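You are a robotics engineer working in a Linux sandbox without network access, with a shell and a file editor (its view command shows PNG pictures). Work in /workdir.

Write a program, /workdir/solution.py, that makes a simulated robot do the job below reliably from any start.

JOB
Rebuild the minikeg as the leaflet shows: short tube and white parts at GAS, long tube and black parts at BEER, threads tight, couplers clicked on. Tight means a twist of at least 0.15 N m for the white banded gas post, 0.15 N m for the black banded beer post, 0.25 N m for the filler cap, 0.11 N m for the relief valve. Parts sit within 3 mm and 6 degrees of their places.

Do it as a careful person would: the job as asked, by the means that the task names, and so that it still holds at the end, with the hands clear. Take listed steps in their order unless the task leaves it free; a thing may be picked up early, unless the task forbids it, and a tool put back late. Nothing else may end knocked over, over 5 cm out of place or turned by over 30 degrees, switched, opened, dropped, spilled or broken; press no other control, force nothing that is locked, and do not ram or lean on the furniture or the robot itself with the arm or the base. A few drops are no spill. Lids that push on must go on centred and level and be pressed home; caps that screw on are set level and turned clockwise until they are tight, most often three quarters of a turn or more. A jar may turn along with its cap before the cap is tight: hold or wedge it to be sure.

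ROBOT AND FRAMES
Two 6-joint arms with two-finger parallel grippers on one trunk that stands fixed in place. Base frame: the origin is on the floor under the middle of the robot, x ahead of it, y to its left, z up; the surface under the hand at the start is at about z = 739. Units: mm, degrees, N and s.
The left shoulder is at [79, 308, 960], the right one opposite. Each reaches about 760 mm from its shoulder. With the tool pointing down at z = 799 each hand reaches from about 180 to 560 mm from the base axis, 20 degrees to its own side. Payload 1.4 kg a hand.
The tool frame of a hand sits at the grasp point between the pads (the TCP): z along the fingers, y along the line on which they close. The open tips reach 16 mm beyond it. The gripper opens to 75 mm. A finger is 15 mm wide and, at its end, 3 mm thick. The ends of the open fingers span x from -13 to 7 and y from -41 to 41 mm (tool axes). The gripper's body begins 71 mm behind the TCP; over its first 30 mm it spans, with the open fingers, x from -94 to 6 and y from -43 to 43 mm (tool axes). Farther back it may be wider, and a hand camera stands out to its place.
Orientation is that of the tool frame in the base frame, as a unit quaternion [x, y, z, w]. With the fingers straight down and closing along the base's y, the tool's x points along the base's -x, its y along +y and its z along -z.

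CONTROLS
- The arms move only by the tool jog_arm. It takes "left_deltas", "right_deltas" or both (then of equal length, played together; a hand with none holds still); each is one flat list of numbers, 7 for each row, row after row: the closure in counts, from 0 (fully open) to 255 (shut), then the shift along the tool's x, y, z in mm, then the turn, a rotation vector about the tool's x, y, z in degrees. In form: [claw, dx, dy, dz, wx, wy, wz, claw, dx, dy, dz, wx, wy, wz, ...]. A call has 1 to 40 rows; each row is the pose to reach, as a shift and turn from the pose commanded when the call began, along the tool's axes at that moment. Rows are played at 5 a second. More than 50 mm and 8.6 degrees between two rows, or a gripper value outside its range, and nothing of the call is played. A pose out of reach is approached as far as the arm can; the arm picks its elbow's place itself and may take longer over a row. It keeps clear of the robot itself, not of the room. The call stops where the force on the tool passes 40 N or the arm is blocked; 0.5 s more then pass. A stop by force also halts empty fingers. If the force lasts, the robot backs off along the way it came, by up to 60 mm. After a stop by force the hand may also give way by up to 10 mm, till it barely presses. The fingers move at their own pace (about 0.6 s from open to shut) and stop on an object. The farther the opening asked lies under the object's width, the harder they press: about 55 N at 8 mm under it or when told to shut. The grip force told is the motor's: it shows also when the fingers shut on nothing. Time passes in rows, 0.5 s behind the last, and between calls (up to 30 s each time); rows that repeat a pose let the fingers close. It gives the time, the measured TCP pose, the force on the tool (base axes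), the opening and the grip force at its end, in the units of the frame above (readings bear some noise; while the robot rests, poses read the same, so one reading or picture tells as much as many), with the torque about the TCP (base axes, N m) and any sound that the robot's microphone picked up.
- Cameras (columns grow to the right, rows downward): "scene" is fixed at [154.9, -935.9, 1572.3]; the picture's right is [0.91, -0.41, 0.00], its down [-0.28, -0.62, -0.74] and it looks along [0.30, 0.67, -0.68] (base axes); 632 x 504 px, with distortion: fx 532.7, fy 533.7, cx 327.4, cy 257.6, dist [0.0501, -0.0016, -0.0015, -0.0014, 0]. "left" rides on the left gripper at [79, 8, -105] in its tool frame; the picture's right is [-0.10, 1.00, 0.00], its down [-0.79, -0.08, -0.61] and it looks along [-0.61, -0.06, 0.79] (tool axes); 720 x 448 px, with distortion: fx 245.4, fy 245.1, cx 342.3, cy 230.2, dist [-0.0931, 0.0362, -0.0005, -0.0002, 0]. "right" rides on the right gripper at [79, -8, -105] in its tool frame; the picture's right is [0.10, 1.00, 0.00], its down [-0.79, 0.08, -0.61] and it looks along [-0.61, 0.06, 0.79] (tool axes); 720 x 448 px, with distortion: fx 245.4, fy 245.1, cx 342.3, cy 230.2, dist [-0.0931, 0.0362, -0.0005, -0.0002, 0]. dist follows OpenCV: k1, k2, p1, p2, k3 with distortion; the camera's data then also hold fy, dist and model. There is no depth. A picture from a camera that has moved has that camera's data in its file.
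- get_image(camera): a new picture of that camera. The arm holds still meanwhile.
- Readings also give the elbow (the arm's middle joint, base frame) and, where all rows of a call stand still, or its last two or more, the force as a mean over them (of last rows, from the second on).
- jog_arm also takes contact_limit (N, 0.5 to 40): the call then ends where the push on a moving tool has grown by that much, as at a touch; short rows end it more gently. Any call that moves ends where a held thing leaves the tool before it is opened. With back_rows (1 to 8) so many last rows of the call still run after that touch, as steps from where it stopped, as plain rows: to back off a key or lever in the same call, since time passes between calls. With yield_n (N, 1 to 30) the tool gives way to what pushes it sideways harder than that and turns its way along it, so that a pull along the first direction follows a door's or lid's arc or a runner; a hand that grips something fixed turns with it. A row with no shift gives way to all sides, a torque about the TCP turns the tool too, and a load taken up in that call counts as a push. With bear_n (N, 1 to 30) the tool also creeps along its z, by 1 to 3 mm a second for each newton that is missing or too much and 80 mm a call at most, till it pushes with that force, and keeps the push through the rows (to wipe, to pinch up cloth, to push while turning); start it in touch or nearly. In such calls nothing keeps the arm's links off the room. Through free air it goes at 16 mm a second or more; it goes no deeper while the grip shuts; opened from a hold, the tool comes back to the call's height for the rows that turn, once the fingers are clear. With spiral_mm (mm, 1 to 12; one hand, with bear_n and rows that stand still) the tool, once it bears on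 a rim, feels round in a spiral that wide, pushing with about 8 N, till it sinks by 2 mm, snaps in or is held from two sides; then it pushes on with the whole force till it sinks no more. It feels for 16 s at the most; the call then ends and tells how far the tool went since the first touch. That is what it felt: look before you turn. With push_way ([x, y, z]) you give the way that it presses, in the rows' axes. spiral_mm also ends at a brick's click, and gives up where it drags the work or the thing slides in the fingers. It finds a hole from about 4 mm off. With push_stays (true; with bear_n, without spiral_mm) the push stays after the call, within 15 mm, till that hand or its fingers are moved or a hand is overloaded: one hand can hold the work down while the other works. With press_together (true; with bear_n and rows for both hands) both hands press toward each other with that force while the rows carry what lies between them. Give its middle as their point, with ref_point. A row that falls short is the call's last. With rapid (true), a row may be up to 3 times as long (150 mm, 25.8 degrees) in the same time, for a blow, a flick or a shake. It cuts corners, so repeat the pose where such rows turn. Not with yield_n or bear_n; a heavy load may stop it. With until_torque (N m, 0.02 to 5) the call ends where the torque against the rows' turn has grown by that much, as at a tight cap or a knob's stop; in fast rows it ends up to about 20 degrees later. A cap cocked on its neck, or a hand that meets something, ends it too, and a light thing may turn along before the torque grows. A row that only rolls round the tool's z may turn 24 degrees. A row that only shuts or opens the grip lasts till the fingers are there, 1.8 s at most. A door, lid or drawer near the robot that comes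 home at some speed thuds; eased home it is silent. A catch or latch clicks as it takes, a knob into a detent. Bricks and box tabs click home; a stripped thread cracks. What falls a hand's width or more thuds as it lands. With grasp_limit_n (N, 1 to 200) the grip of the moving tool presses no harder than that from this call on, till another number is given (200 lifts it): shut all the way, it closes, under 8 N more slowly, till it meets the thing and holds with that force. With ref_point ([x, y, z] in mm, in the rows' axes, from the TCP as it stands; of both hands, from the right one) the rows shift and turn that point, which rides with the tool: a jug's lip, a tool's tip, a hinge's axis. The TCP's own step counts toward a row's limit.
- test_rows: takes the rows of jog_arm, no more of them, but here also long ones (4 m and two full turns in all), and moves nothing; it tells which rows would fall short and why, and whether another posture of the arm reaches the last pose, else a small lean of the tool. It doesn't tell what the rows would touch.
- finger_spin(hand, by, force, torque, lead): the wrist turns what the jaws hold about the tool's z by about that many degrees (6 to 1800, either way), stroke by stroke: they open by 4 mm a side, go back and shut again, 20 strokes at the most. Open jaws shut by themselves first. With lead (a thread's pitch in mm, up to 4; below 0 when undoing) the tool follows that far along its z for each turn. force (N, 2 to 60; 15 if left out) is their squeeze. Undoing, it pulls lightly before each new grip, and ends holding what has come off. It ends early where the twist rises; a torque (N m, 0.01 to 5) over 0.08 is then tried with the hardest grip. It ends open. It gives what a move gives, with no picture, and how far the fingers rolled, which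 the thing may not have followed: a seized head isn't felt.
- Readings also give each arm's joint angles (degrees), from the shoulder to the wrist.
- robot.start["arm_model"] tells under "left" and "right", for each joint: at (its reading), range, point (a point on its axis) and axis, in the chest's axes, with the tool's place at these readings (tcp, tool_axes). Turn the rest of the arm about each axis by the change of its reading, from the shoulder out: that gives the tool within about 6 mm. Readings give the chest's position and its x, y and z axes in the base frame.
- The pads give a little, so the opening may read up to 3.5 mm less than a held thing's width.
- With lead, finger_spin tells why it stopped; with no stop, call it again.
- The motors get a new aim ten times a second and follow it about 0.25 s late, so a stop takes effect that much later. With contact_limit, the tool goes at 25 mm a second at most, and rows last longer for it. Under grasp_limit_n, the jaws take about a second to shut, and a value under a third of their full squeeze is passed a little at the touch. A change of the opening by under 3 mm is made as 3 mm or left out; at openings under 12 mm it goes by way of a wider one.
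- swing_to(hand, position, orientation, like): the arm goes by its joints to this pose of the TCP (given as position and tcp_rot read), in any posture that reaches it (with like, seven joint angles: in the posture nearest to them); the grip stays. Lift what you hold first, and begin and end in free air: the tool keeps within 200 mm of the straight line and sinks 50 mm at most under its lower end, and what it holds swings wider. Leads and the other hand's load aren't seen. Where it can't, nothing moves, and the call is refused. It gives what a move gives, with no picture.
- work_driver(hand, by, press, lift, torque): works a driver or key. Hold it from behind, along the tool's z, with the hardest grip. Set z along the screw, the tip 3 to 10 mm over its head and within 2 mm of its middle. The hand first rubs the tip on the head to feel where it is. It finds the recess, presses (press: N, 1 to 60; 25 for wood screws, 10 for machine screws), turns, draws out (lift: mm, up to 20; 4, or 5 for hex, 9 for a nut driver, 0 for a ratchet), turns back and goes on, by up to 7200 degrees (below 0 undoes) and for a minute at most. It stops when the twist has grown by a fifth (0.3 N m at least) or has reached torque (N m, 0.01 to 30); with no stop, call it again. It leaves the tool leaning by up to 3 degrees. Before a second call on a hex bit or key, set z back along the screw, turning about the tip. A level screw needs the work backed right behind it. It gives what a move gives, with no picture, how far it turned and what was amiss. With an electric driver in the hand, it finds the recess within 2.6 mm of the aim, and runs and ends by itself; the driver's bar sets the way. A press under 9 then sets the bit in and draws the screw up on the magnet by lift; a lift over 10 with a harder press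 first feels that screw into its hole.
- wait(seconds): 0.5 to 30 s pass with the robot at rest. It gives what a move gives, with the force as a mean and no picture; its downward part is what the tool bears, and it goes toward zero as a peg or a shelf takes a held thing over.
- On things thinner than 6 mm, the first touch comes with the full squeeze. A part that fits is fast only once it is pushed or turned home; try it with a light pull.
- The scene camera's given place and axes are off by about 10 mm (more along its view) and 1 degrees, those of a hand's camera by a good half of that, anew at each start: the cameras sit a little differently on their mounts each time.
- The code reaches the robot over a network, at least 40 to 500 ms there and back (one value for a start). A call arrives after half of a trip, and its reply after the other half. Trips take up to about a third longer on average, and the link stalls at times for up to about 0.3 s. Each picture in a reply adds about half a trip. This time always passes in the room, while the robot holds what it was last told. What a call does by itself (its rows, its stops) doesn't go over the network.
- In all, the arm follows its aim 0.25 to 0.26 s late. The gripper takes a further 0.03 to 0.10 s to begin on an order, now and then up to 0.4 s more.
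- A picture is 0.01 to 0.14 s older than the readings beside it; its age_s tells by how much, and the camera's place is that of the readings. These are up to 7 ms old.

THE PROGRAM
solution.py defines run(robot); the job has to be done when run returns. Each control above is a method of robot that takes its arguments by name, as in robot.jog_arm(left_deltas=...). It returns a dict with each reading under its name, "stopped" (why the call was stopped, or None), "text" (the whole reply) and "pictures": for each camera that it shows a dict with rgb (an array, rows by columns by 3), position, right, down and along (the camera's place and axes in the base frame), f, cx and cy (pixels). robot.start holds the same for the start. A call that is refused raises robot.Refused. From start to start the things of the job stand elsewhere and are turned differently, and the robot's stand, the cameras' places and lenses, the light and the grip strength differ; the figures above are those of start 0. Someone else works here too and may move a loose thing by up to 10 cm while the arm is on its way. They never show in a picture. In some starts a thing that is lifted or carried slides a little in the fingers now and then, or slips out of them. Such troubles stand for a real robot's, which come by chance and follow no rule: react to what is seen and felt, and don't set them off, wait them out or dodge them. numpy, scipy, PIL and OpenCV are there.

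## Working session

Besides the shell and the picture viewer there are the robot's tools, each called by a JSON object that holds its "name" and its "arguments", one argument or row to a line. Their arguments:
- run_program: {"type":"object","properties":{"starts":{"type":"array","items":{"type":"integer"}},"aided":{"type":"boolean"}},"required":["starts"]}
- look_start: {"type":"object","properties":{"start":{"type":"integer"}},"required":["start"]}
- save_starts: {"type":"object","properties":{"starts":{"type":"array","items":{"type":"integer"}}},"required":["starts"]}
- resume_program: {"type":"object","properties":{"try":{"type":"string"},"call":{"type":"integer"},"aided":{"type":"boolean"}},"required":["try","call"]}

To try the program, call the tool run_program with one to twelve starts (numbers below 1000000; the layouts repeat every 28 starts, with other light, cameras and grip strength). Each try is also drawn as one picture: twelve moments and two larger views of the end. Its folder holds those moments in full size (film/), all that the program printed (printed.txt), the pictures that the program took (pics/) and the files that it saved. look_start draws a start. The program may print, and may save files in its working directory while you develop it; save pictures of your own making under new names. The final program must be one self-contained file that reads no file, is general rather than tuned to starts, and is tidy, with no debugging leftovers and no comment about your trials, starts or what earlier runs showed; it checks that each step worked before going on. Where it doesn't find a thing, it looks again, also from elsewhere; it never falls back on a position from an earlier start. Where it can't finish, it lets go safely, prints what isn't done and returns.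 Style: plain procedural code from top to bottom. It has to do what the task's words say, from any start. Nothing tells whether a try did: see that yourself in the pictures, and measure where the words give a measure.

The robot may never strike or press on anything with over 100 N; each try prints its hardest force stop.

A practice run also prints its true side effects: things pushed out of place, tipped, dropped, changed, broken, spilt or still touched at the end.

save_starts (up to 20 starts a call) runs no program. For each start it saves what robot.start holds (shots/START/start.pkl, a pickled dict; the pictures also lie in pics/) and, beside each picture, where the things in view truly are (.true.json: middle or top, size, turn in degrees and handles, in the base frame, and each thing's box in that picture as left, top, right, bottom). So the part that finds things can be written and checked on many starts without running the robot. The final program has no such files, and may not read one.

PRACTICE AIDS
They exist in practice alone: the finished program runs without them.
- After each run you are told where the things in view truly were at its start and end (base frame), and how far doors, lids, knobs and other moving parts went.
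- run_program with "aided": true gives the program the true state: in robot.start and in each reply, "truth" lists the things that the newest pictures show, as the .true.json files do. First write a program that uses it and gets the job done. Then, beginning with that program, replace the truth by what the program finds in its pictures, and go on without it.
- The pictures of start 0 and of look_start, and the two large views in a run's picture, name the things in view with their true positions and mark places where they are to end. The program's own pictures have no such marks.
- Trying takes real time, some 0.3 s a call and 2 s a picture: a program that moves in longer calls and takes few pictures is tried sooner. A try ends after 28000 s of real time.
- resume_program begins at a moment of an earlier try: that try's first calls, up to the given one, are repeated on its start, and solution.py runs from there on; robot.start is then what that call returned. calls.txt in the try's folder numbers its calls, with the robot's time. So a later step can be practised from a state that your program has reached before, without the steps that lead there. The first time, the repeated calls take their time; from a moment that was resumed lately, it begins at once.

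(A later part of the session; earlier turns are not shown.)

```bash
cd /workdir && cat src/70_pick.py src/80_place.py
```

```text
# ---------------------------------------------------------------- picking up

# Where a part is held: height on the part, how far the fingertips reach below that, the width there, the squeeze in N.
GRIPS = {"short tube": (51, 7, 14, 20), "long tube": (129, 7, 14, 25), "poppet": (19, 4.5, 11, 20), "gas post": (14, 7, 25.5, 30),
         "beer post": (14, 7, 25.5, 30), "ring": (6.5, 3.5, 6, 10), "cap": (15, 8, 53.6, 30), "valve": (20, 6.5, 20.4, 25),
         "gas coupler": (25, 7, 26, 40), "beer coupler": (25, 7, 26, 40)}
RISE, SLACK = 45.0, 14.0
parts = {}


def put_down_on_map(name, kind, T):
    parts[name] = dict(kind=kind, pose=T)
    obstacles[name] = bounds(kind, T)


def upright(T):
    return bool(abs(T[2, 2]) > 0.7)


def plain(T):
    """The same place for a round part, with its y axis level."""
    return pose(rz(heading(T[:3, 2])) @ ry(angle(T[:3, 2], Z)), T[:3, 3])


def grips_on(kind, T, slant, skew=0, roll=0, edge=0, along=0, narrower=0):
    """Ways to hold a part that rests at T, with the tool at this slant to its axis; a lying part at no slant is taken by its ends.

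    With a skew the closing jaws turn a lying part by that much. Roll is added to the turns round the part's axis, edge moves
    the part toward the pads' front edges, along moves the pads along the part, and narrower is taken off the jaws' opening.
    """
    height, depth, width, _ = GRIPS[kind]
    attitudes = [aimed(0, slant)]
    if abs(slant) < 30 and not upright(T):
        height, width, attitudes, along = length_of(kind) / 2, length_of(kind), [rx(90), rx(-90)], 0
    spot, opening = apply(T, Z * (height + along)), min(75, width + SLACK + abs(skew) / 3 - abs(narrower))
    cost = abs(slant) / 25 * upright(T) + 5 * (len(attitudes) - 1) + (skew / 15) ** 2 + (abs(edge) + abs(along) + abs(narrower)) / 4
    for turn, attitude, wall in itertools.product(range(0, 360, 15), attitudes, (-24, 24) if kind == "ring" else [0]):
        part = shift(spot) @ pose(rz(skew)) @ shift(-spot) @ plain(T) @ pose(rz(turn + roll))
        R = part[:3, :3] @ attitude
        reach = min(depth, spot[2] - bench_z() - 1.5 - abs(R[2, 1]) * (opening / 2 + 3))
        if R[2, 2] < -0.4 and abs(R[2, 1]) < (0.3 if reach > 3.5 else 0.1):
            down = -unit(R[2] * [1, 0, 1])
            aside = 7.5 * np.clip(down[0] / 0.7, -1, 1)
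            pad = np.array([aside + edge - 3.3, 0, 16.3]) - (max(reach, 3.5) - (7.5 - abs(aside)) * abs(down[0])) * down
            place = pose(R, spot + wall * part[:3, 1] - R @ pad)
            yield dict(tool=place, grip=inverse(place) @ part, pad=pad, width=width, opening=opening, cost=cost)


def backed(T, distance=RISE):
    """Where the tool comes from: along its fingers near the bench, from above elsewhere."""
    return T @ shift(-Z * distance) if T[2, 3] < bench_z() + 90 else shift(Z * distance) @ T


def handiest(hand, poses, name, opening, bound=np.inf):
    """Of these tool poses the one that suits best for work and for the way there: its awkwardness and its index."""
    reachable, best = [], (bound, None)
    for index, T in enumerate(poses):
        q = joints_for(hand, T)
        above = None if q is None else joints_for(hand, backed(T))
        if above is not None:
            slack = np.minimum(np.minimum(q, above) - JOINT_MIN, JOINT_MAX - np.maximum(q, above))
            over_bench = hand_points(T, opening)[HAND_POINTS[:, 2] < -30, 2].min() - bench_z()
            if over_bench > 6:
                reachable.append((15 / over_bench + (8 / slack).sum() + 4 * abs(T[2, 1]), index, q, above))
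    things = surroundings(hand, ("bench", name), False) if reachable else []
    for strain, index, q, above in sorted(reachable):
        if strain + 0.3 < best[0]:
            room = min(clearance(hand, posture, things, opening) for posture in (q, (q + above) / 2, above))
            cost = strain + (12 / room if room > 2 else 12 - 3 * room)
            if room > -10 and cost < best[0]:
                best = (cost, index)
    return best


def holds_at(goal, grip):
    """Tool poses that hold a part at the goal."""
    poses = [plain(goal) @ pose(rz(turn)) @ inverse(grip) for turn in range(0, 360, 15)]
    return [T for T in poses if T[2, 2] < 0.2 and abs(T[2, 1]) < 0.2]


def ways_to_take(name, T, styles):
    """For each hand and style of grip, the handiest way to take the part from T; the best come first."""
    ways = []
    for style in styles:
        holds = list(grips_on(parts[name]["kind"], T, *style))
        for hand in HANDS if holds else ():
            cost, index = handiest(hand, [hold["tool"] for hold in holds], name, holds[0]["opening"])
            if index is not None:
                ways.append(dict(holds[index], cost=cost + holds[index]["cost"], hand=hand, style=style))
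    return sorted(ways, key=lambda way: way["cost"])


def best_move(name, ways, goal):
    """Of these ways to take a part the best for bringing it to the goal; the cost is infinite if none will do."""
    best = dict(cost=np.inf)
    for way in ways:
        cost = way["cost"] + angle(way["grip"][:3, 2], -Z) / 25 * upright(goal)
        if cost + 1.5 < best["cost"]:
            putting, index = handiest(way["hand"], holds_at(goal, way["grip"]), name, way["opening"], best["cost"] - cost)
            if index is not None:
                best = dict(way, cost=cost + putting, goal=goal)
    return best


def plan_move(name, start, goal):
    """The best hand and grip to take a part from start to its place on the keg."""
    if upright(start):
        styles = itertools.product((0, 15, -15, 30, -30, 40, -42, 50, -50, 58, 65), [0])
    else:
        styles = itertools.product((-42, -48, -55, -62), (0, 12, -12))
    return best_move(name, ways_to_take(name, start, styles), goal)


def any_ways_to_take(name):
    """Ways to take a part however it may then sit in the hand, bred from random ones."""
    T, ways = parts[name]["pose"], []
    limits = np.array([70, 0, 8, 3, 0, 6] if upright(T) else [140, 40, 8, 5, 6, 8])
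    for generation in range(12):
        styles = RANDOM.uniform(-1, 1, (120, 6)) * limits * [1, *[min(1, (generation + 1) / 3)] * 5]
        for k, way in enumerate(ways[:8] * 10):
            styles[k] = np.clip(way["style"] + RANDOM.normal(0, [5, 4, 3, 1.5, 2, 2]), -limits, limits)
        ways = sorted(ways + ways_to_take(name, T, styles), key=lambda way: way["cost"])[:12]
        if ways and ways[0]["cost"] < 6 + generation:
            break
    return [way for way in ways if way["cost"] < 28]


def resting(kind, place, yaw, tilt):
    """The pose of a part that rests on the bench with its middle over the place."""
    T = pose(rz(yaw) @ ry(tilt), (place[0], place[1], 0)) @ shift(-Z * length_of(kind) / 2)
    c, s = cos_sin(tilt)
    T[2, 3] = bench_z() - (PROFILES[kind][:, 0] * c - PROFILES[kind][:, 1] * s).min()
    return T


def plan_detour(name, goal):
    """A move to a free place on the bench from which the part can be taken to the goal; its cost is that of the move from there."""
    kind, ways = parts[name]["kind"], any_ways_to_take(name)
    spots = corners(range(240, 520, 10), range(-420, 420, 10), [bench_z() + 10])
    room = np.min([distance_to(thing, spots) for thing in surroundings("left", ("bench", name), False)], axis=0)
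    spots = spots[room > min(85, np.percentile(room, 90))]
    least, best = np.inf, dict(cost=np.inf)
    for attempt in range(60 if ways else 0):
        spot = spots[RANDOM.integers(len(spots))]
        yaw = heading(ARM_BASE[HANDS[attempt % 2]] - spot) + RANDOM.uniform(-80, 80)
        first = best_move(name, ways, resting(kind, spot, yaw, LYING_TILT.get(kind, 0)))
        if first["cost"] + 11 < least:
            second = min(plan_move(name, first["goal"], goal)["cost"], 50)
            if first["cost"] + 2 * second < least:
                least, best = first["cost"] + 2 * second, dict(first, cost=second)
        if least - ways[0]["cost"] < 14 + attempt / 4:
            break
    return best


def fit_part(views, kind, T, spread, reaches, axes=np.eye(3)):
    """Fits a part's pose; spread gives its freedom along the axes in mm and round them in degrees."""
    centre = shift(Z * length_of(kind) / 2)
    outline = part_outline(kind)

    def centred(eye):
        return outline(apply(centre, eye)) - np.r_[centre[:3, 3], np.zeros(4)]
    moves = np.diag(spread) @ np.kron(np.eye(2), axes.T @ T[:3, :3]) * [1, 1, 1, 1, 1, 0]
    fit = fit_outline(views, centred, T @ centre, moves, reaches)
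    return dict(fit, pose=fit["pose"] @ inverse(centre))


def move_to(hand, T):
    q = joints_for(hand, T, 3)
    if q is None:
        raise Trouble("out of reach for the %s arm" % hand)
    travel(hand, q)


def rest_poses(kind, T):
    """The poses that a part may have settled into about T."""
    if upright(T) or "post" not in kind:
        return [T]
    return [pose(rz(heading(T[:3, 2])) @ ry(tilt), middle_of(kind, T)) @ shift(-Z * length_of(kind) / 2) for tilt in (90, 100)]


def sight_part(hand, name, spread, reaches):
    """Corrects the part's place on the map by a look from close by."""
    kind, view = parts[name]["kind"], look(hand)
    view["hulls"] += [box_hull(*obstacles[thing], 0.0) for thing in ("platform", "block", "rack")]
    fit = max([fit_part([view], kind, T, spread, reaches) for T in rest_poses(kind, parts[name]["pose"]) * 3], key=lambda fit: fit["match"])
    colour, twin = [colour_scores(judge_colours(view), each, [fit["pose"]], np.zeros((1, 3))).item() for each in (kind, twin_of(kind))]
    note("pick fit", name, fit["match"], fit["points"], fit["moved"] * spread, colour, twin)
    if fit["match"] < 0.36 or colour < twin:
        raise Trouble("the %s isn't where it was" % name)
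    put_down_on_map(name, kind, fit["pose"])


def still_held(hand):
    return -4.5 < gap(hand) - arms[hand]["held"]["width"] < 3.5


def pick_up(name, plan):
    hand, kind = plan["hand"], parts[name]["kind"]

    def hold():
        return max(grips_on(kind, parts[name]["pose"], *plan["style"]), key=lambda hold: np.trace(hold["tool"][:3, :3].T @ plan["tool"][:3, :3]))
    park(OTHER[hand])
    room = clearance(hand, joints_for(hand, backed(plan["tool"]), 0), surroundings(hand), 75)
    set_jaws(hand, np.clip(75 + 2 * (room - 8), plan["opening"], 75))
    move_to(hand, backed(plan["tool"]))
    sight_part(hand, name, [4, 4, 2, 1, 1, 5], (16, 5, 2))
    set_jaws(hand, plan["opening"])
    glide(hand, backed(hold()["tool"], 25))
    sight_part(hand, name, [1.5, 1.5, 1, 0.5, 0.5, 2], (5, 2))
    held = dict(hold(), name=name, kind=kind)
    glide(hand, held["tool"], 25)
    settle(hand, held["pad"], apply(held["tool"], held["pad"]), 1.0, 4)
    set_jaws(hand, 0, grasp_limit_n=GRIPS[kind][3])
    slip = inverse(tool(hand)) @ held["tool"]
    note("at grasp", to_step(slip), "width", gap(hand))
    arms[hand]["held"] = dict(held, grip=shift(-Y * apply(slip, held["pad"])) @ slip @ held["grip"])
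    if not still_held(hand):
        let_go(hand)
        raise Trouble("the fingers missed the %s" % name)
    del obstacles[name]
    glide(hand, backed(held["tool"]), 50)
    if not still_held(hand):
        raise Trouble("the %s slipped out" % name)


def let_go(hand):
    """Slackens the grip so that the part can seat itself, opens and backs off."""
    send(hand, [arms[hand]["aim"]], grasp_limit_n=2)
    set_jaws(hand, arms[hand]["held"]["width"] + SLACK)
    arms[hand]["held"] = None
    glide(hand, backed(tool(hand)))


def hold_for(hand, goal):
    held = arms[hand]["held"]
    poses = holds_at(goal, held["grip"])
    index = handiest(hand, poses, held["name"], held["width"] + SLACK, 15)[1]
    if index is None:
        raise Trouble("the %s can't be brought to its place in this grip" % held["name"])
    return poses[index]


def set_down(hand, goal):
    held = arms[hand]["held"]
    T = hold_for(hand, goal)
    move_to(hand, backed(T))
    glide(hand, shift(Z * 5) @ T)
    glide(hand, shift(-Z * 1.5) @ T, 15)
    put_down_on_map(held["name"], held["kind"], goal)
    let_go(hand)

# ---------------------------------------------------------------- lining up over the keg

def on_keg(place, height):
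    return keg["pose"] @ shift(place + Z * height)


def held_pose(hand):
    return tool(hand) @ arms[hand]["held"]["grip"]


def cylinders_of(kind, T):
    rows = PROFILES[kind]
    return [(T, max(a[1], b[1]), a[0], b[0]) for a, b in zip(rows, rows[1:]) if b[0] > a[0]]


def anchored(view, screens=()):
    """The view with its camera put where the keg in its own picture says it is."""
    fit = fit_keg(view, keg["pose"], [1.5, 1.5, 1.5, 0.3, 0.3, 0.5], (6, 2, 1.5), screens)
    return dict(view, camera=keg["pose"] @ inverse(fit["pose"]) @ view["camera"])


def sharpness(view, rows, way):
    """How well the visible ones of these outline rows tell a shift along the way."""
    seen = visible(view, rows[:, :3])
    rows = rows[seen]
    uv = pixels(view, rows[:, :3])
    along, moved = unit(pixels(view, rows[:, :3] + rows[:, 3:6]) - uv), pixels(view, rows[:, :3] + way) - uv
    return 0.01 + np.tanh(np.abs(along[:, 0] * moved[:, 1] - along[:, 1] * moved[:, 0]) / 2).sum() * seen.mean()


def watch(hand, kind, T, postures):
    """Takes the hand to where its camera sees of a part over the keg what the other hand's camera can't tell.

    It stays clear of the postures that the other arm is going to take.
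    """
    target = apply(T, Z * 8)
    depth = unit(((tool(OTHER[hand]) @ mount(OTHER[hand]))[:3, 3] - target) * [1, 1, 0.4])
    outline = part_outline(kind)

    def blur(q):
        view = imagined(hand, q)
        eye = view["camera"][:3, 3]
        rows = outline(apply(inverse(T), eye))
        lid = moved_rows(keg["pose"], keg_outline(apply(inverse(keg["pose"]), eye))[::3])
        flat = max(0.0, 0.4 - unit(eye - target)[2])
        return (1 + 4 * flat) * (1 / sharpness(view, moved_rows(T, rows[rows[:, 2] < 60]), depth) + 0.5 / sharpness(view, lid, depth))
    things = [shape for q in postures if q is not None for shape in arm_shapes(OTHER[hand], q)]
    choices = viewpoints(hand, target, (90, 260), 100, (0, 65), 24, 45, things)
    if not choices:
        raise Trouble("no place to watch from")
    travel(hand, min(choices, key=blur))


def measure_held(hand):
    """Finds with both cameras how the part sits in the hand; it may have slid or swung between the pads."""
    held, T = arms[hand]["held"], tool(hand)
    kind = held["kind"]
    views = [anchored(look(side), cylinders_of(kind, held_pose(hand))) for side in HANDS]
    swing = 0.15 if kind == "poppet" else 1.0
    spread = [2.5, 1, 2.5, 1.5 * swing, 4 * swing, 1.5 * swing]
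    fits = [(fit_part(views, kind, T @ pose(ry(turn)) @ held["grip"], spread, (12, 4, 2), T[:3, :3]), turn) for turn in (0, 0, -10, 10, -20, 20)]
    fit = max(fits, key=lambda entry: entry[0]["match"] - 0.01 / swing * (entry[1] != 0))[0]
    note("held fit", fit["match"], fit["points"], to_step(inverse(T) @ fit["pose"] @ inverse(held["grip"])), np.array([f["match"] for f, _ in fits]))
    held["grip"] = inverse(T) @ fit["pose"]
    return fit["pose"]


def holding_at(hand, goal):
    """The tool pose nearest to the present one that has the held part at the goal."""
    part = held_pose(hand)
    return pose(turn_onto(part[:3, 2], goal[:3, 2]) @ part[:3, :3], goal[:3, 3]) @ inverse(arms[hand]["held"]["grip"])


def line_up(hand, place, top, mouth, seat):
    """Brings the held part's lower end past the top of what is fitted to just over the mouth that it has to enter."""
    held = arms[hand]["held"]
    T = hold_for(hand, on_keg(place, mouth))
    move_to(hand, shift(Z * (top - mouth + 30)) @ T)
    glide(hand, shift(Z * (top - mouth + 12)) @ T)
    watch(OTHER[hand], held["kind"], held_pose(hand), [joints_for(hand, shift(Z * (seat - mouth + up)) @ T, 0) for up in (0, RISE)])
    measure_held(hand)
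    goal = on_keg(place, mouth + 3)
    if top > mouth:
        glide(hand, holding_at(hand, on_keg(place, top + 4)), 30)
    glide(hand, holding_at(hand, goal), 30)
    note("settle", settle(hand, held["grip"][:3, 3], goal[:3, 3], 0.8))
    measure_held(hand)
    note("settle", settle(hand, held["grip"][:3, 3], goal[:3, 3], 0.4))


def lower(hand, place, height, speed=15.0, square=True):
    """Takes the held part down to this height, and gives how far short of it the part stays."""
    goal = on_keg(place, height)
    glide(hand, holding_at(hand, goal) if square else shift(goal[:3, 3] - held_pose(hand)[:3, 3]) @ tool(hand), speed, free=False)
    return held_pose(hand)[2, 3] - goal[2, 3]


# ---------------------------------------------------------------- screwing

def widest_stroke(kind, T):
    """The hand and the tool poses for the longest clockwise stroke on a part that stands at T."""
    best = (0, None, None)
    for hand, slant in itertools.product(HANDS, (10, 20, 30, 40)):
        things = surroundings(hand, other_arm=False)
        poses = [hold["tool"] for hold in grips_on(kind, T, slant)][::-1]
        joints = [joints_for(hand, place, 7) for place in poses]
        free = [q is not None and joints_for(hand, shift(Z * RISE) @ place) is not None and clearance(hand, q, things, GRIPS[kind][2] + 14) > 3
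                for q, place in zip(joints, poses)]
        for usable, run in itertools.groupby(zip(free * 2, poses * 2), key=lambda entry: entry[0]):
            stroke = [place for _, place in run]
            if usable and len(stroke) - slant / 5 + 6 > best[0]:
                best = (len(stroke) - slant / 5 + 6, hand, stroke)
    if best[1] is None:
        raise Trouble("no room to turn the %s" % kind)
    return best[1:]


def turned_about(spot, degrees, T):
    return shift(spot) @ pose(rz(degrees)) @ shift(-spot) @ T


def screw_down(kind, T, twist, expected):
    """Turns the part stroke by stroke till it resists with well over this twist; tells whether it came to that."""
    hand, stroke = widest_stroke(kind, T)
    height, _, width, _ = GRIPS[kind]
    spot, span = apply(T, Z * height), 15 * (len(stroke) - 1)

    def path(first, last, step):
        return [joints_for(hand, turned_about(spot, -first - (last - first) * share, stroke[0]), 0) for share in eased(abs(last - first) / step)]
    note("stroke", hand, len(stroke), angle(stroke[0][:3, 2], -Z))
    park(OTHER[hand])
    set_jaws(hand, width + SLACK)
    move_to(hand, shift(Z * RISE) @ stroke[0])
    glide(hand, stroke[0])
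    turned, resisted, tight = 0.0, False, False
    for _ in range(30):
        settle(hand, apply(inverse(stroke[0]), spot), spot, 1.0, 2)
        set_jaws(hand, 0, grasp_limit_n=200)
        if abs(gap(hand) - width) > 4:
            raise Trouble("the fingers miss the %s" % kind)
        done = 0
        while (resisted or turned > expected) and done < 30 and not tight:
            reply = follow(hand, path(done, done + 5, 12), free=False)
            done, tight = done + 5, reply[hand + "_torque"][2] > 1.3 * twist + 0.09
            note("  test", done, reply[hand + "_torque"], reply[hand + "_force"], arms[hand]["aim"][5] - arms[hand]["q"][5], sounds(reply))
        if not tight:
            reply = follow(hand, path(done, span, 8), free=False, until_torque=twist + 0.05)
            resisted = bool(reply["stopped"])
        done = (heading(stroke[0][:3, 1]) - heading(tool(hand)[:3, 1]) + 20) % 360 - 20
        turned += done
        note("turned", turned, gap(hand), reply[hand + "_force"], reply[hand + "_torque"], resisted, sounds(reply))
        set_jaws(hand, width + SLACK)
        peek(hand, kind)
        if tight:
            break
        follow(hand, path(done, 0, 20), rapid=True)
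    glide(hand, shift(Z * RISE) @ tool(hand))
    return tight
```

```bash
cd /workdir && cat dev/harness.py dev/mk.sh dev/ed.py dev/m5.py dev/m6.py dev/m7.py dev/m8.py dev/vf.py dev/q.py; ls runs
```

```text
# ================= dev harness
import pickle, time, os, traceback, copy
np.set_printoptions(precision=2, suppress=True, linewidth=170)
LOG = dict(views=[], calls=[], notes=[], n=0)
class Proxy:
    def __init__(s, robot): s.r = robot; s.start = robot.start; s.Refused = robot.Refused
    def __getattr__(s, name):
        def f(**kw):
            LOG['n'] += 1
            r = getattr(s.r, name)(**kw)
            if r.get('truth'): LOG['truth'] = r['truth']
            LOG['calls'].append(dict(n=LOG['n'], name=name, kw={k: (v if 'deltas' not in k else len(v) // 7) for k, v in kw.items()}, r={k: v for k, v in r.items() if k != 'pictures'}, aim={h: arms[h]['aim'] for h in HANDS}))
            return r
        return f
_look = look
def look(name):
    v = _look(name)
    v['n'] = LOG['n']; v['truth'] = LOG.get('truth')
    LOG['views'].append(dict({k: x for k, x in v.items() if k not in ('rgb', 'hulls')}, errors=copy.deepcopy(errors), keg=copy.deepcopy(keg), held={h: copy.deepcopy(arms[h]['held']) for h in HANDS}))
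    return v
def note(*a):
    t = '%4d %6.1f ' % (LOG['n'], robot_link['readings']['clock']) + ' '.join(('%.2f' % x) if isinstance(x, float) else str(x) for x in a)
    open('notes.txt', 'a').write(t + '\n')
STATE = ('errors', 'keg', 'sightings', 'arms', 'obstacles', 'parts', 'progress', 'first_views', 'tints')
def checkpoint(tag):
    st = {k: globals()[k] for k in STATE if k in globals()}
    st['first_views'] = {k: dict(v, rgb=np.zeros(v['rgb'].shape[:2] + (0,))) for k, v in first_views.items()}
    pickle.dump((LOG['n'], st), open('ck_%s.pkl' % tag, 'wb')); note('CHECKPOINT', tag)
    pickle.dump(LOG, open('log.pkl', 'wb'))
def restore(path, robot=None):
    n, st = pickle.load(open(path, 'rb'))
    for k, v in st.items():
        g = globals()[k]; g.clear(); (g.update if isinstance(g, dict) else g.extend)(v)
    LOG['n'] = n
    if robot is not None:
        robot_link['robot'] = robot
        robot_link['readings'] = [c['r'] for c in pickle.load(open(os.path.dirname(path) + '/log.pkl', 'rb'))['calls'] if c['n'] <= n and 'clock' in c['r']][-1]
def run(robot):
    t0 = time.process_time(); t1 = time.time()
    try:
        main(Proxy(robot))
    except Exception:
        print(traceback.format_exc()[-1500:])
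    checkpoint('end')
    print('cpu %.0f real %.0f calls %d' % (time.process_time() - t0, time.time() - t1, LOG['n']))
KIND={'short gas tube':'short tube','long beer tube':'long tube','poppet valve':'poppet','white banded gas post':'gas post','black banded beer post':'beer post','sealing ring':'ring','filler cap':'cap','relief valve':'valve','gas coupler':'gas coupler','beer coupler':'beer coupler'}
def truth_frame(th):
    k=[t for t in th if t['name']=='minikeg'][0]
    return inverse(pose(rz(k['yaw']),np.array(k['centre'])+[0,0,LID_HEIGHT-76]))
def map_from_truth(views):
    th={}
    for c in LOG['calls']:
        for t in c['r'].get('truth') or []: th[t['name'],tuple(np.round(np.array(t['centre'])/8)) if 'poppet' in t['name'] else 0]=t
    th=list(th.values()); F=keg['pose']@truth_frame(th)
    for t in th:
        if t['name'] in KIND:
            k=KIND[t['name']]; mk=lambda yaw: F@pose(rz(yaw)@ry(t['tilt']),t['centre'])@shift(-Z*length_of(k)/2)
            T=mk(t['yaw'])
            if t['tilt']>45 and k in ('valve','poppet','short tube'):
                vs=sorted(views,key=lambda v:-coverage(v,middle_of(k,T)+corners((-20,20),(-20,20),[0])).min())[:4]
                T=max([fit_part(vs,k,mk(y),[1.5,1.5,1,1,1,6],(4,2)) for y in range(0,360,15)],key=lambda f:f['match'])['pose']
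            put_down_on_map(k+('2' if k in parts else ''),k,T)
        elif t['name']!='minikeg': obstacles[t['name']]=(F@pose(rz(t['yaw']),t['centre']),np.array(t['size'])/2)
    del obstacles['unseen'],obstacles['beyond']
    obstacles['bench']=(shift((500,0,bench_z()-100)),(900,1500,100))
def tell(*kinds):
    th=LOG['truth']
    if not [t for t in th if t['name']=='minikeg']: return note('no keg in truth')
    F=truth_frame(th)
    for t in th:
        if KIND.get(t['name']) in kinds and norm(apply(F,t['centre'])[:2])<85: note('TRUTH',t['name'],apply(F,t['centre'])-Z*length_of(KIND[t['name']])/2,'tilt',t['tilt'],'yaw',t['yaw'])
        if t['name']=='minikeg' and 'keg' in kinds: note('TRUTH keg',t['centre'],t['yaw'])
def sounds(r): return [l for l in r['text'].split('\n') if not l.startswith(('left','right','chest','clock','stopped'))]
def peek(hand,*kind): look(hand); tell(*kind)
def where(hand,place,tag=''):
    P=inverse(on_keg(place,0))@tool(hand)@arms[hand]['held']['grip']; r=robot_link['readings']
    note(tag,'tip',P[:3,3],'axis',np.degrees(P[:2,2]),'F',r[hand+'_force'],'w',gap(hand),r['stopped'],sounds(r))
def step(name,place,top,mouth,depths,release=True):
    for k in range(3):
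        plan=plan_move(name,parts[name]['pose'],on_keg(place,mouth))
        if plan['cost']<12: break
        plan=plan_detour(name,on_keg(place,mouth)); note('DETOUR',name,plan['hand'],np.array(plan['style']),plan['cost'],plan['goal'][:3,3],plan['goal'][:3,2])
        pick_up(name,plan); set_down(plan['hand'],plan['goal'])
    hand=plan['hand']; kind=parts[name]['kind']
    note('PLAN',name,hand,np.array(plan['style']),plan['cost'])
    pick_up(name,plan)
    line_up(hand,place,top,mouth,mouth-depths[-1]); where(hand,place); tell(kind)
    checkpoint('lined '+name)
    for d in depths: lower(hand,place,mouth-d,15 if d<25 else 40,d>depths[0]); where(hand,place,d)
    measure_held(hand); where(hand,place); tell(kind)
    checkpoint('down '+name)
    P=held_pose(hand)
    let_go(hand); vs=[anchored(look(h),cylinders_of(kind,P)) for h in HANDS]; tell(kind)
    f=fit_part(vs,kind,P,[1,1,4,3,3,3],(12,4,2)); P=inverse(on_keg(place,0))@f['pose']; note('REST',f['match'],P[:3,3],np.degrees(P[:2,2]))
    checkpoint('done '+name)
_fit_part=fit_part
def fit_part(views,kind,T,spread,reaches,*a,**k):
    f=_fit_part(views,kind,T,spread,reaches,*a,**k)
    LOG.setdefault('fits',[]).append(dict(n=LOG['n'],views=[(v['n'],v['camera']) for v in views],kind=kind,start=T,spread=spread,reaches=reaches,fit=f))
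    return f
def rest(kind,place,z):
    P=on_keg(place,z); vs=[anchored(look(h),cylinders_of(kind,P)) for h in HANDS]
    f=fit_part(vs,kind,P,[1,1,4,1,1,1],(12,4,2)); P=inverse(on_keg(place,0))@f['pose']; note('REST',f['match'],P[:3,3],np.degrees(P[:2,2])); tell(kind,'keg'); return P[2,3]
NAMES=['short tube','long tube','gas poppet','beer poppet','gas post','beer post','ring','cap','valve','gas coupler','beer coupler']
def check_map():
    th={}
    for c in LOG['calls']:
        for t in c['r'].get('truth') or []: th[t['name'],tuple(np.round(np.array(t['centre'])/8)) if 'poppet' in t['name'] else 0]=t
    th=list(th.values()); F=keg['pose']@truth_frame(th)
    o=['%s %.0f'%(n[:7],min(norm(apply(F,t['centre'])-middle_of(p['kind'],p['pose'])) for t in th if KIND.get(t['name'])==p['kind'])) for n,p in parts.items()]
    note('MAP',*o)
#!/bin/bash
# usage: mk.sh main.py
cd /workdir; cat src/*.py dev/harness.py $1 > solution.py; python3 -m py_compile solution.py && wc -l solution.py
def sub(p,a,b):
    s=open(p).read(); assert a in s,(p,a); open(p,'w').write(s.replace(a,b))
def between(p,a,b,new):
    s=open(p).read(); i=s.index(a); j=s.index(b,i) if b else len(s); open(p,'w').write(s[:i]+new+s[j:])
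def rest(kind,place,z):
    P=on_keg(place,z); vs=[anchored(look(h),cylinders_of(kind,P)) for h in HANDS]
    f=fit_part(vs,kind,P,[1,1,4,1,1,1],(12,4,2)); P=inverse(on_keg(place,0))@f['pose']; note('REST',f['match'],P[:3,3],np.degrees(P[:2,2])); tell(kind,'keg'); return P[2,3]
def main(robot):
    restore('/workdir/runs/026_start8/ck_cap.pkl',robot)
    keg['fitted']=[('gas post',GAS,0),('beer post',BEER,0),('ring',NECK,0),('cap',NECK,8.5)]
    step('valve',NECK,36.5,36.5,(3,7))
    screw_down('valve',on_keg(NECK,31),0.11,1200); z=rest('valve',NECK,29)
    keg['fitted']+=[('valve',NECK,28.5)]; checkpoint('valve')
    step('gas coupler',GAS,41,41,(4,10,16,22))
def main(robot):
    robot_link['robot']=robot; take_readings(robot.start); out=[]
    for op in (40,0):
      for hand in ('right',):
        set_jaws(hand,op)
        for yaw,tilt,lean in [(0,0,0),(0,-15,0),(0,-25,0),(0,-35,0),(90,0,0),(90,0,20),(90,0,-20),(90,0,-40),(90,0,-55),(130,40,0),(150,50,0),(170,50,0),(120,30,-30),(-40,-30,0)]:
          for z in (750,):
            R=aimed(yaw,tilt,lean); back=inverse(forward(hand,arms[hand]['aim']))
            Ts=[pose(aimed(yaw/2),(320,-130,900)),pose(R,(320,-130,800)),pose(R,(300,-130,z))]+[pose(R,(x,-130,z)) for x in range(290,109,-5)]
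            r=robot.test_rows(**{hand+'_deltas':np.ravel([np.r_[arms[hand]['claw'],to_step(back@T)] for T in Ts]).tolist()})
            out.append((hand,op,yaw,tilt,lean,z,r['text'],{k:v for k,v in r.items() if k not in('text','pictures')}))
    pickle.dump(out,open('probe.pkl','wb'))
NAMES=['short tube','long tube','gas poppet','beer poppet','gas post','beer post','ring','cap','valve','gas coupler','beer coupler']
def check_map():
    th={}
    for c in LOG['calls']:
        for t in c['r'].get('truth') or []: th[t['name'],tuple(np.round(np.array(t['centre'])/8)) if 'poppet' in t['name'] else 0]=t
    th=list(th.values()); F=keg['pose']@truth_frame(th)
    o=['%s %.0f'%(n[:7],min(norm(apply(F,t['centre'])-middle_of(p['kind'],p['pose'])) for t in th if KIND.get(t['name'])==p['kind'])) for n,p in parts.items()]
    note('MAP',*o)
def main(robot):
    restore('/workdir/runs/026_start8/ck_cap.pkl',robot)
    keg['fitted']=[('gas post',GAS,0),('beer post',BEER,0),('ring',NECK,0),('cap',NECK,8.5)]
    for k in list(obstacles):
        if k in ('tube rack','parts block') or 'leaflet' in k: del obstacles[k]
    obstacles["unseen"] = (shift((500, 0, bench_z() + 45)), (900, 1500, 100)); obstacles["beyond"]=(shift((900, 0, 900)), (300, 1500, 600))
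    vs=[]
    for h in HANDS:
        set_jaws(h,75); first_views[h]=look(h); park(OTHER[h])
        for q in viewpoints(h,keg['pose'][:3,3],(250,300),2): travel(h,q); vs.append(look(h))
        learn_tints(h,vs)
    survey(NAMES[8:],vs); check_map(); checkpoint('survey')
    step('valve',NECK,36.5,36.5,(3,7))
    screw_down('valve',on_keg(NECK,31),0.11,1200); z=rest('valve',NECK,29)
    keg['fitted']+=[('valve',NECK,28.5)]; checkpoint('valve')
    step('gas coupler',GAS,41,41,(4,10,16,22))
def main(robot):
    restore('/workdir/runs/029_start8/ck_end.pkl',robot)
    kind='gas coupler'; T=on_keg(GAS,27)
    hand, stroke = widest_stroke(kind, T); P=stroke[len(stroke)//2]; note(hand,len(stroke),angle(P[:3,2],-Z))
    park(OTHER[hand]); set_jaws(hand,40); move_to(hand,shift(Z*RISE)@P); glide(hand,P)
    set_jaws(hand,0,grasp_limit_n=200); z0=tool(hand)[:3,3]; peek(hand,kind)
    A=forward(hand,arms[hand]['aim'])
    for d in range(10,130,10):
        r=send(hand,[solve(hand,shift(-Z*e)@A) for e in (d-5,d,d)])
        note(d,tool(hand)[:3,3]-z0,r[hand+'_force'],r['stopped'],sounds(r))
        if r['stopped'] or r[hand+'_force'][2]>30: break
    if not r['stopped']:
        r=send(hand,[solve(hand,shift(-Z*e)@A) for e in np.r_[np.linspace(d,0,10),0,0]])
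    note(tool(hand)[:3,3]-z0,r[hand+'_force'],r['stopped'],sounds(r))
    set_jaws(hand,40); note(tool(hand)[:3,3]-z0); peek(hand,kind)
    glide(hand,shift(Z*RISE)@tool(hand)); note(tool(hand)[:3,3]-z0); peek(hand,kind,'keg')
# show logged fits: vf.py run mm n n n
exec(open('/workdir/dev/off.py').read())
L=load_run(sys.argv[1]); mm=float(sys.argv[2]); ims=[]
for n in map(int,sys.argv[3:]):
    fs=[f for f in L['fits'] if f['n']==n]; f=max(fs,key=lambda f:f['fit']['match']); k=f['kind']; T=f['fit']['pose']
    for m,cam in f['views']:
        v=dict(get_view(L,m,False),camera=cam)
        ims.append(zoom(v,middle_of(k,T),mm,400,[outline_pts(v,k,T)[::2]],gamma=.8))
        print(m,[(t['centre'],t['yaw'],t['tilt']) for t in v['truth'] or [] if KIND.get(t['name'])==k],middle_of(k,T),f['fit']['match'])
mont(ims,'tmp/a.png',4)
import pickle,sys
L=pickle.load(open('runs/%s/log.pkl'%sys.argv[1],'rb')); h=sys.argv[2]
for c in L['calls']:
    if int(sys.argv[3])<=c['n']<=int(sys.argv[4]) and 'clock' in c['r']:
        r=c['r']; print(c['n'],c['name'],c['kw'],r['clock'],'w',r[h+'_gripper_width'],'g',r[h+'_grip_force'],r[h+'_force'],r[h+'_torque'],r[h+'_joint angles'][-1],r['stopped'],[l for l in r['text'].split('\n') if not l.startswith(('left','right','chest','clock','stopped'))])
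003_start7
004_start7
005_start7
006_start1
006_start6
006_start9
007_start1
008_start1
008_start6
008_start9
009_start1
010_start1
011_start0
012_start1
012_start10
012_start11
012_start12
012_start2
012_start3
012_start4
012_start5
012_start6
012_start7
012_start8
012_start9
013_start5
013_start8
014_start5
015_start5
016_start4
016_start5
016_start8
017_start4
018_start4
019_start4
020_start4
021_start4
022_start4
023_start10
023_start6
024_start8
025_start8
026_start8
027_start8
028_start8
029_start8
030_start8
031_start8
032_start8
```

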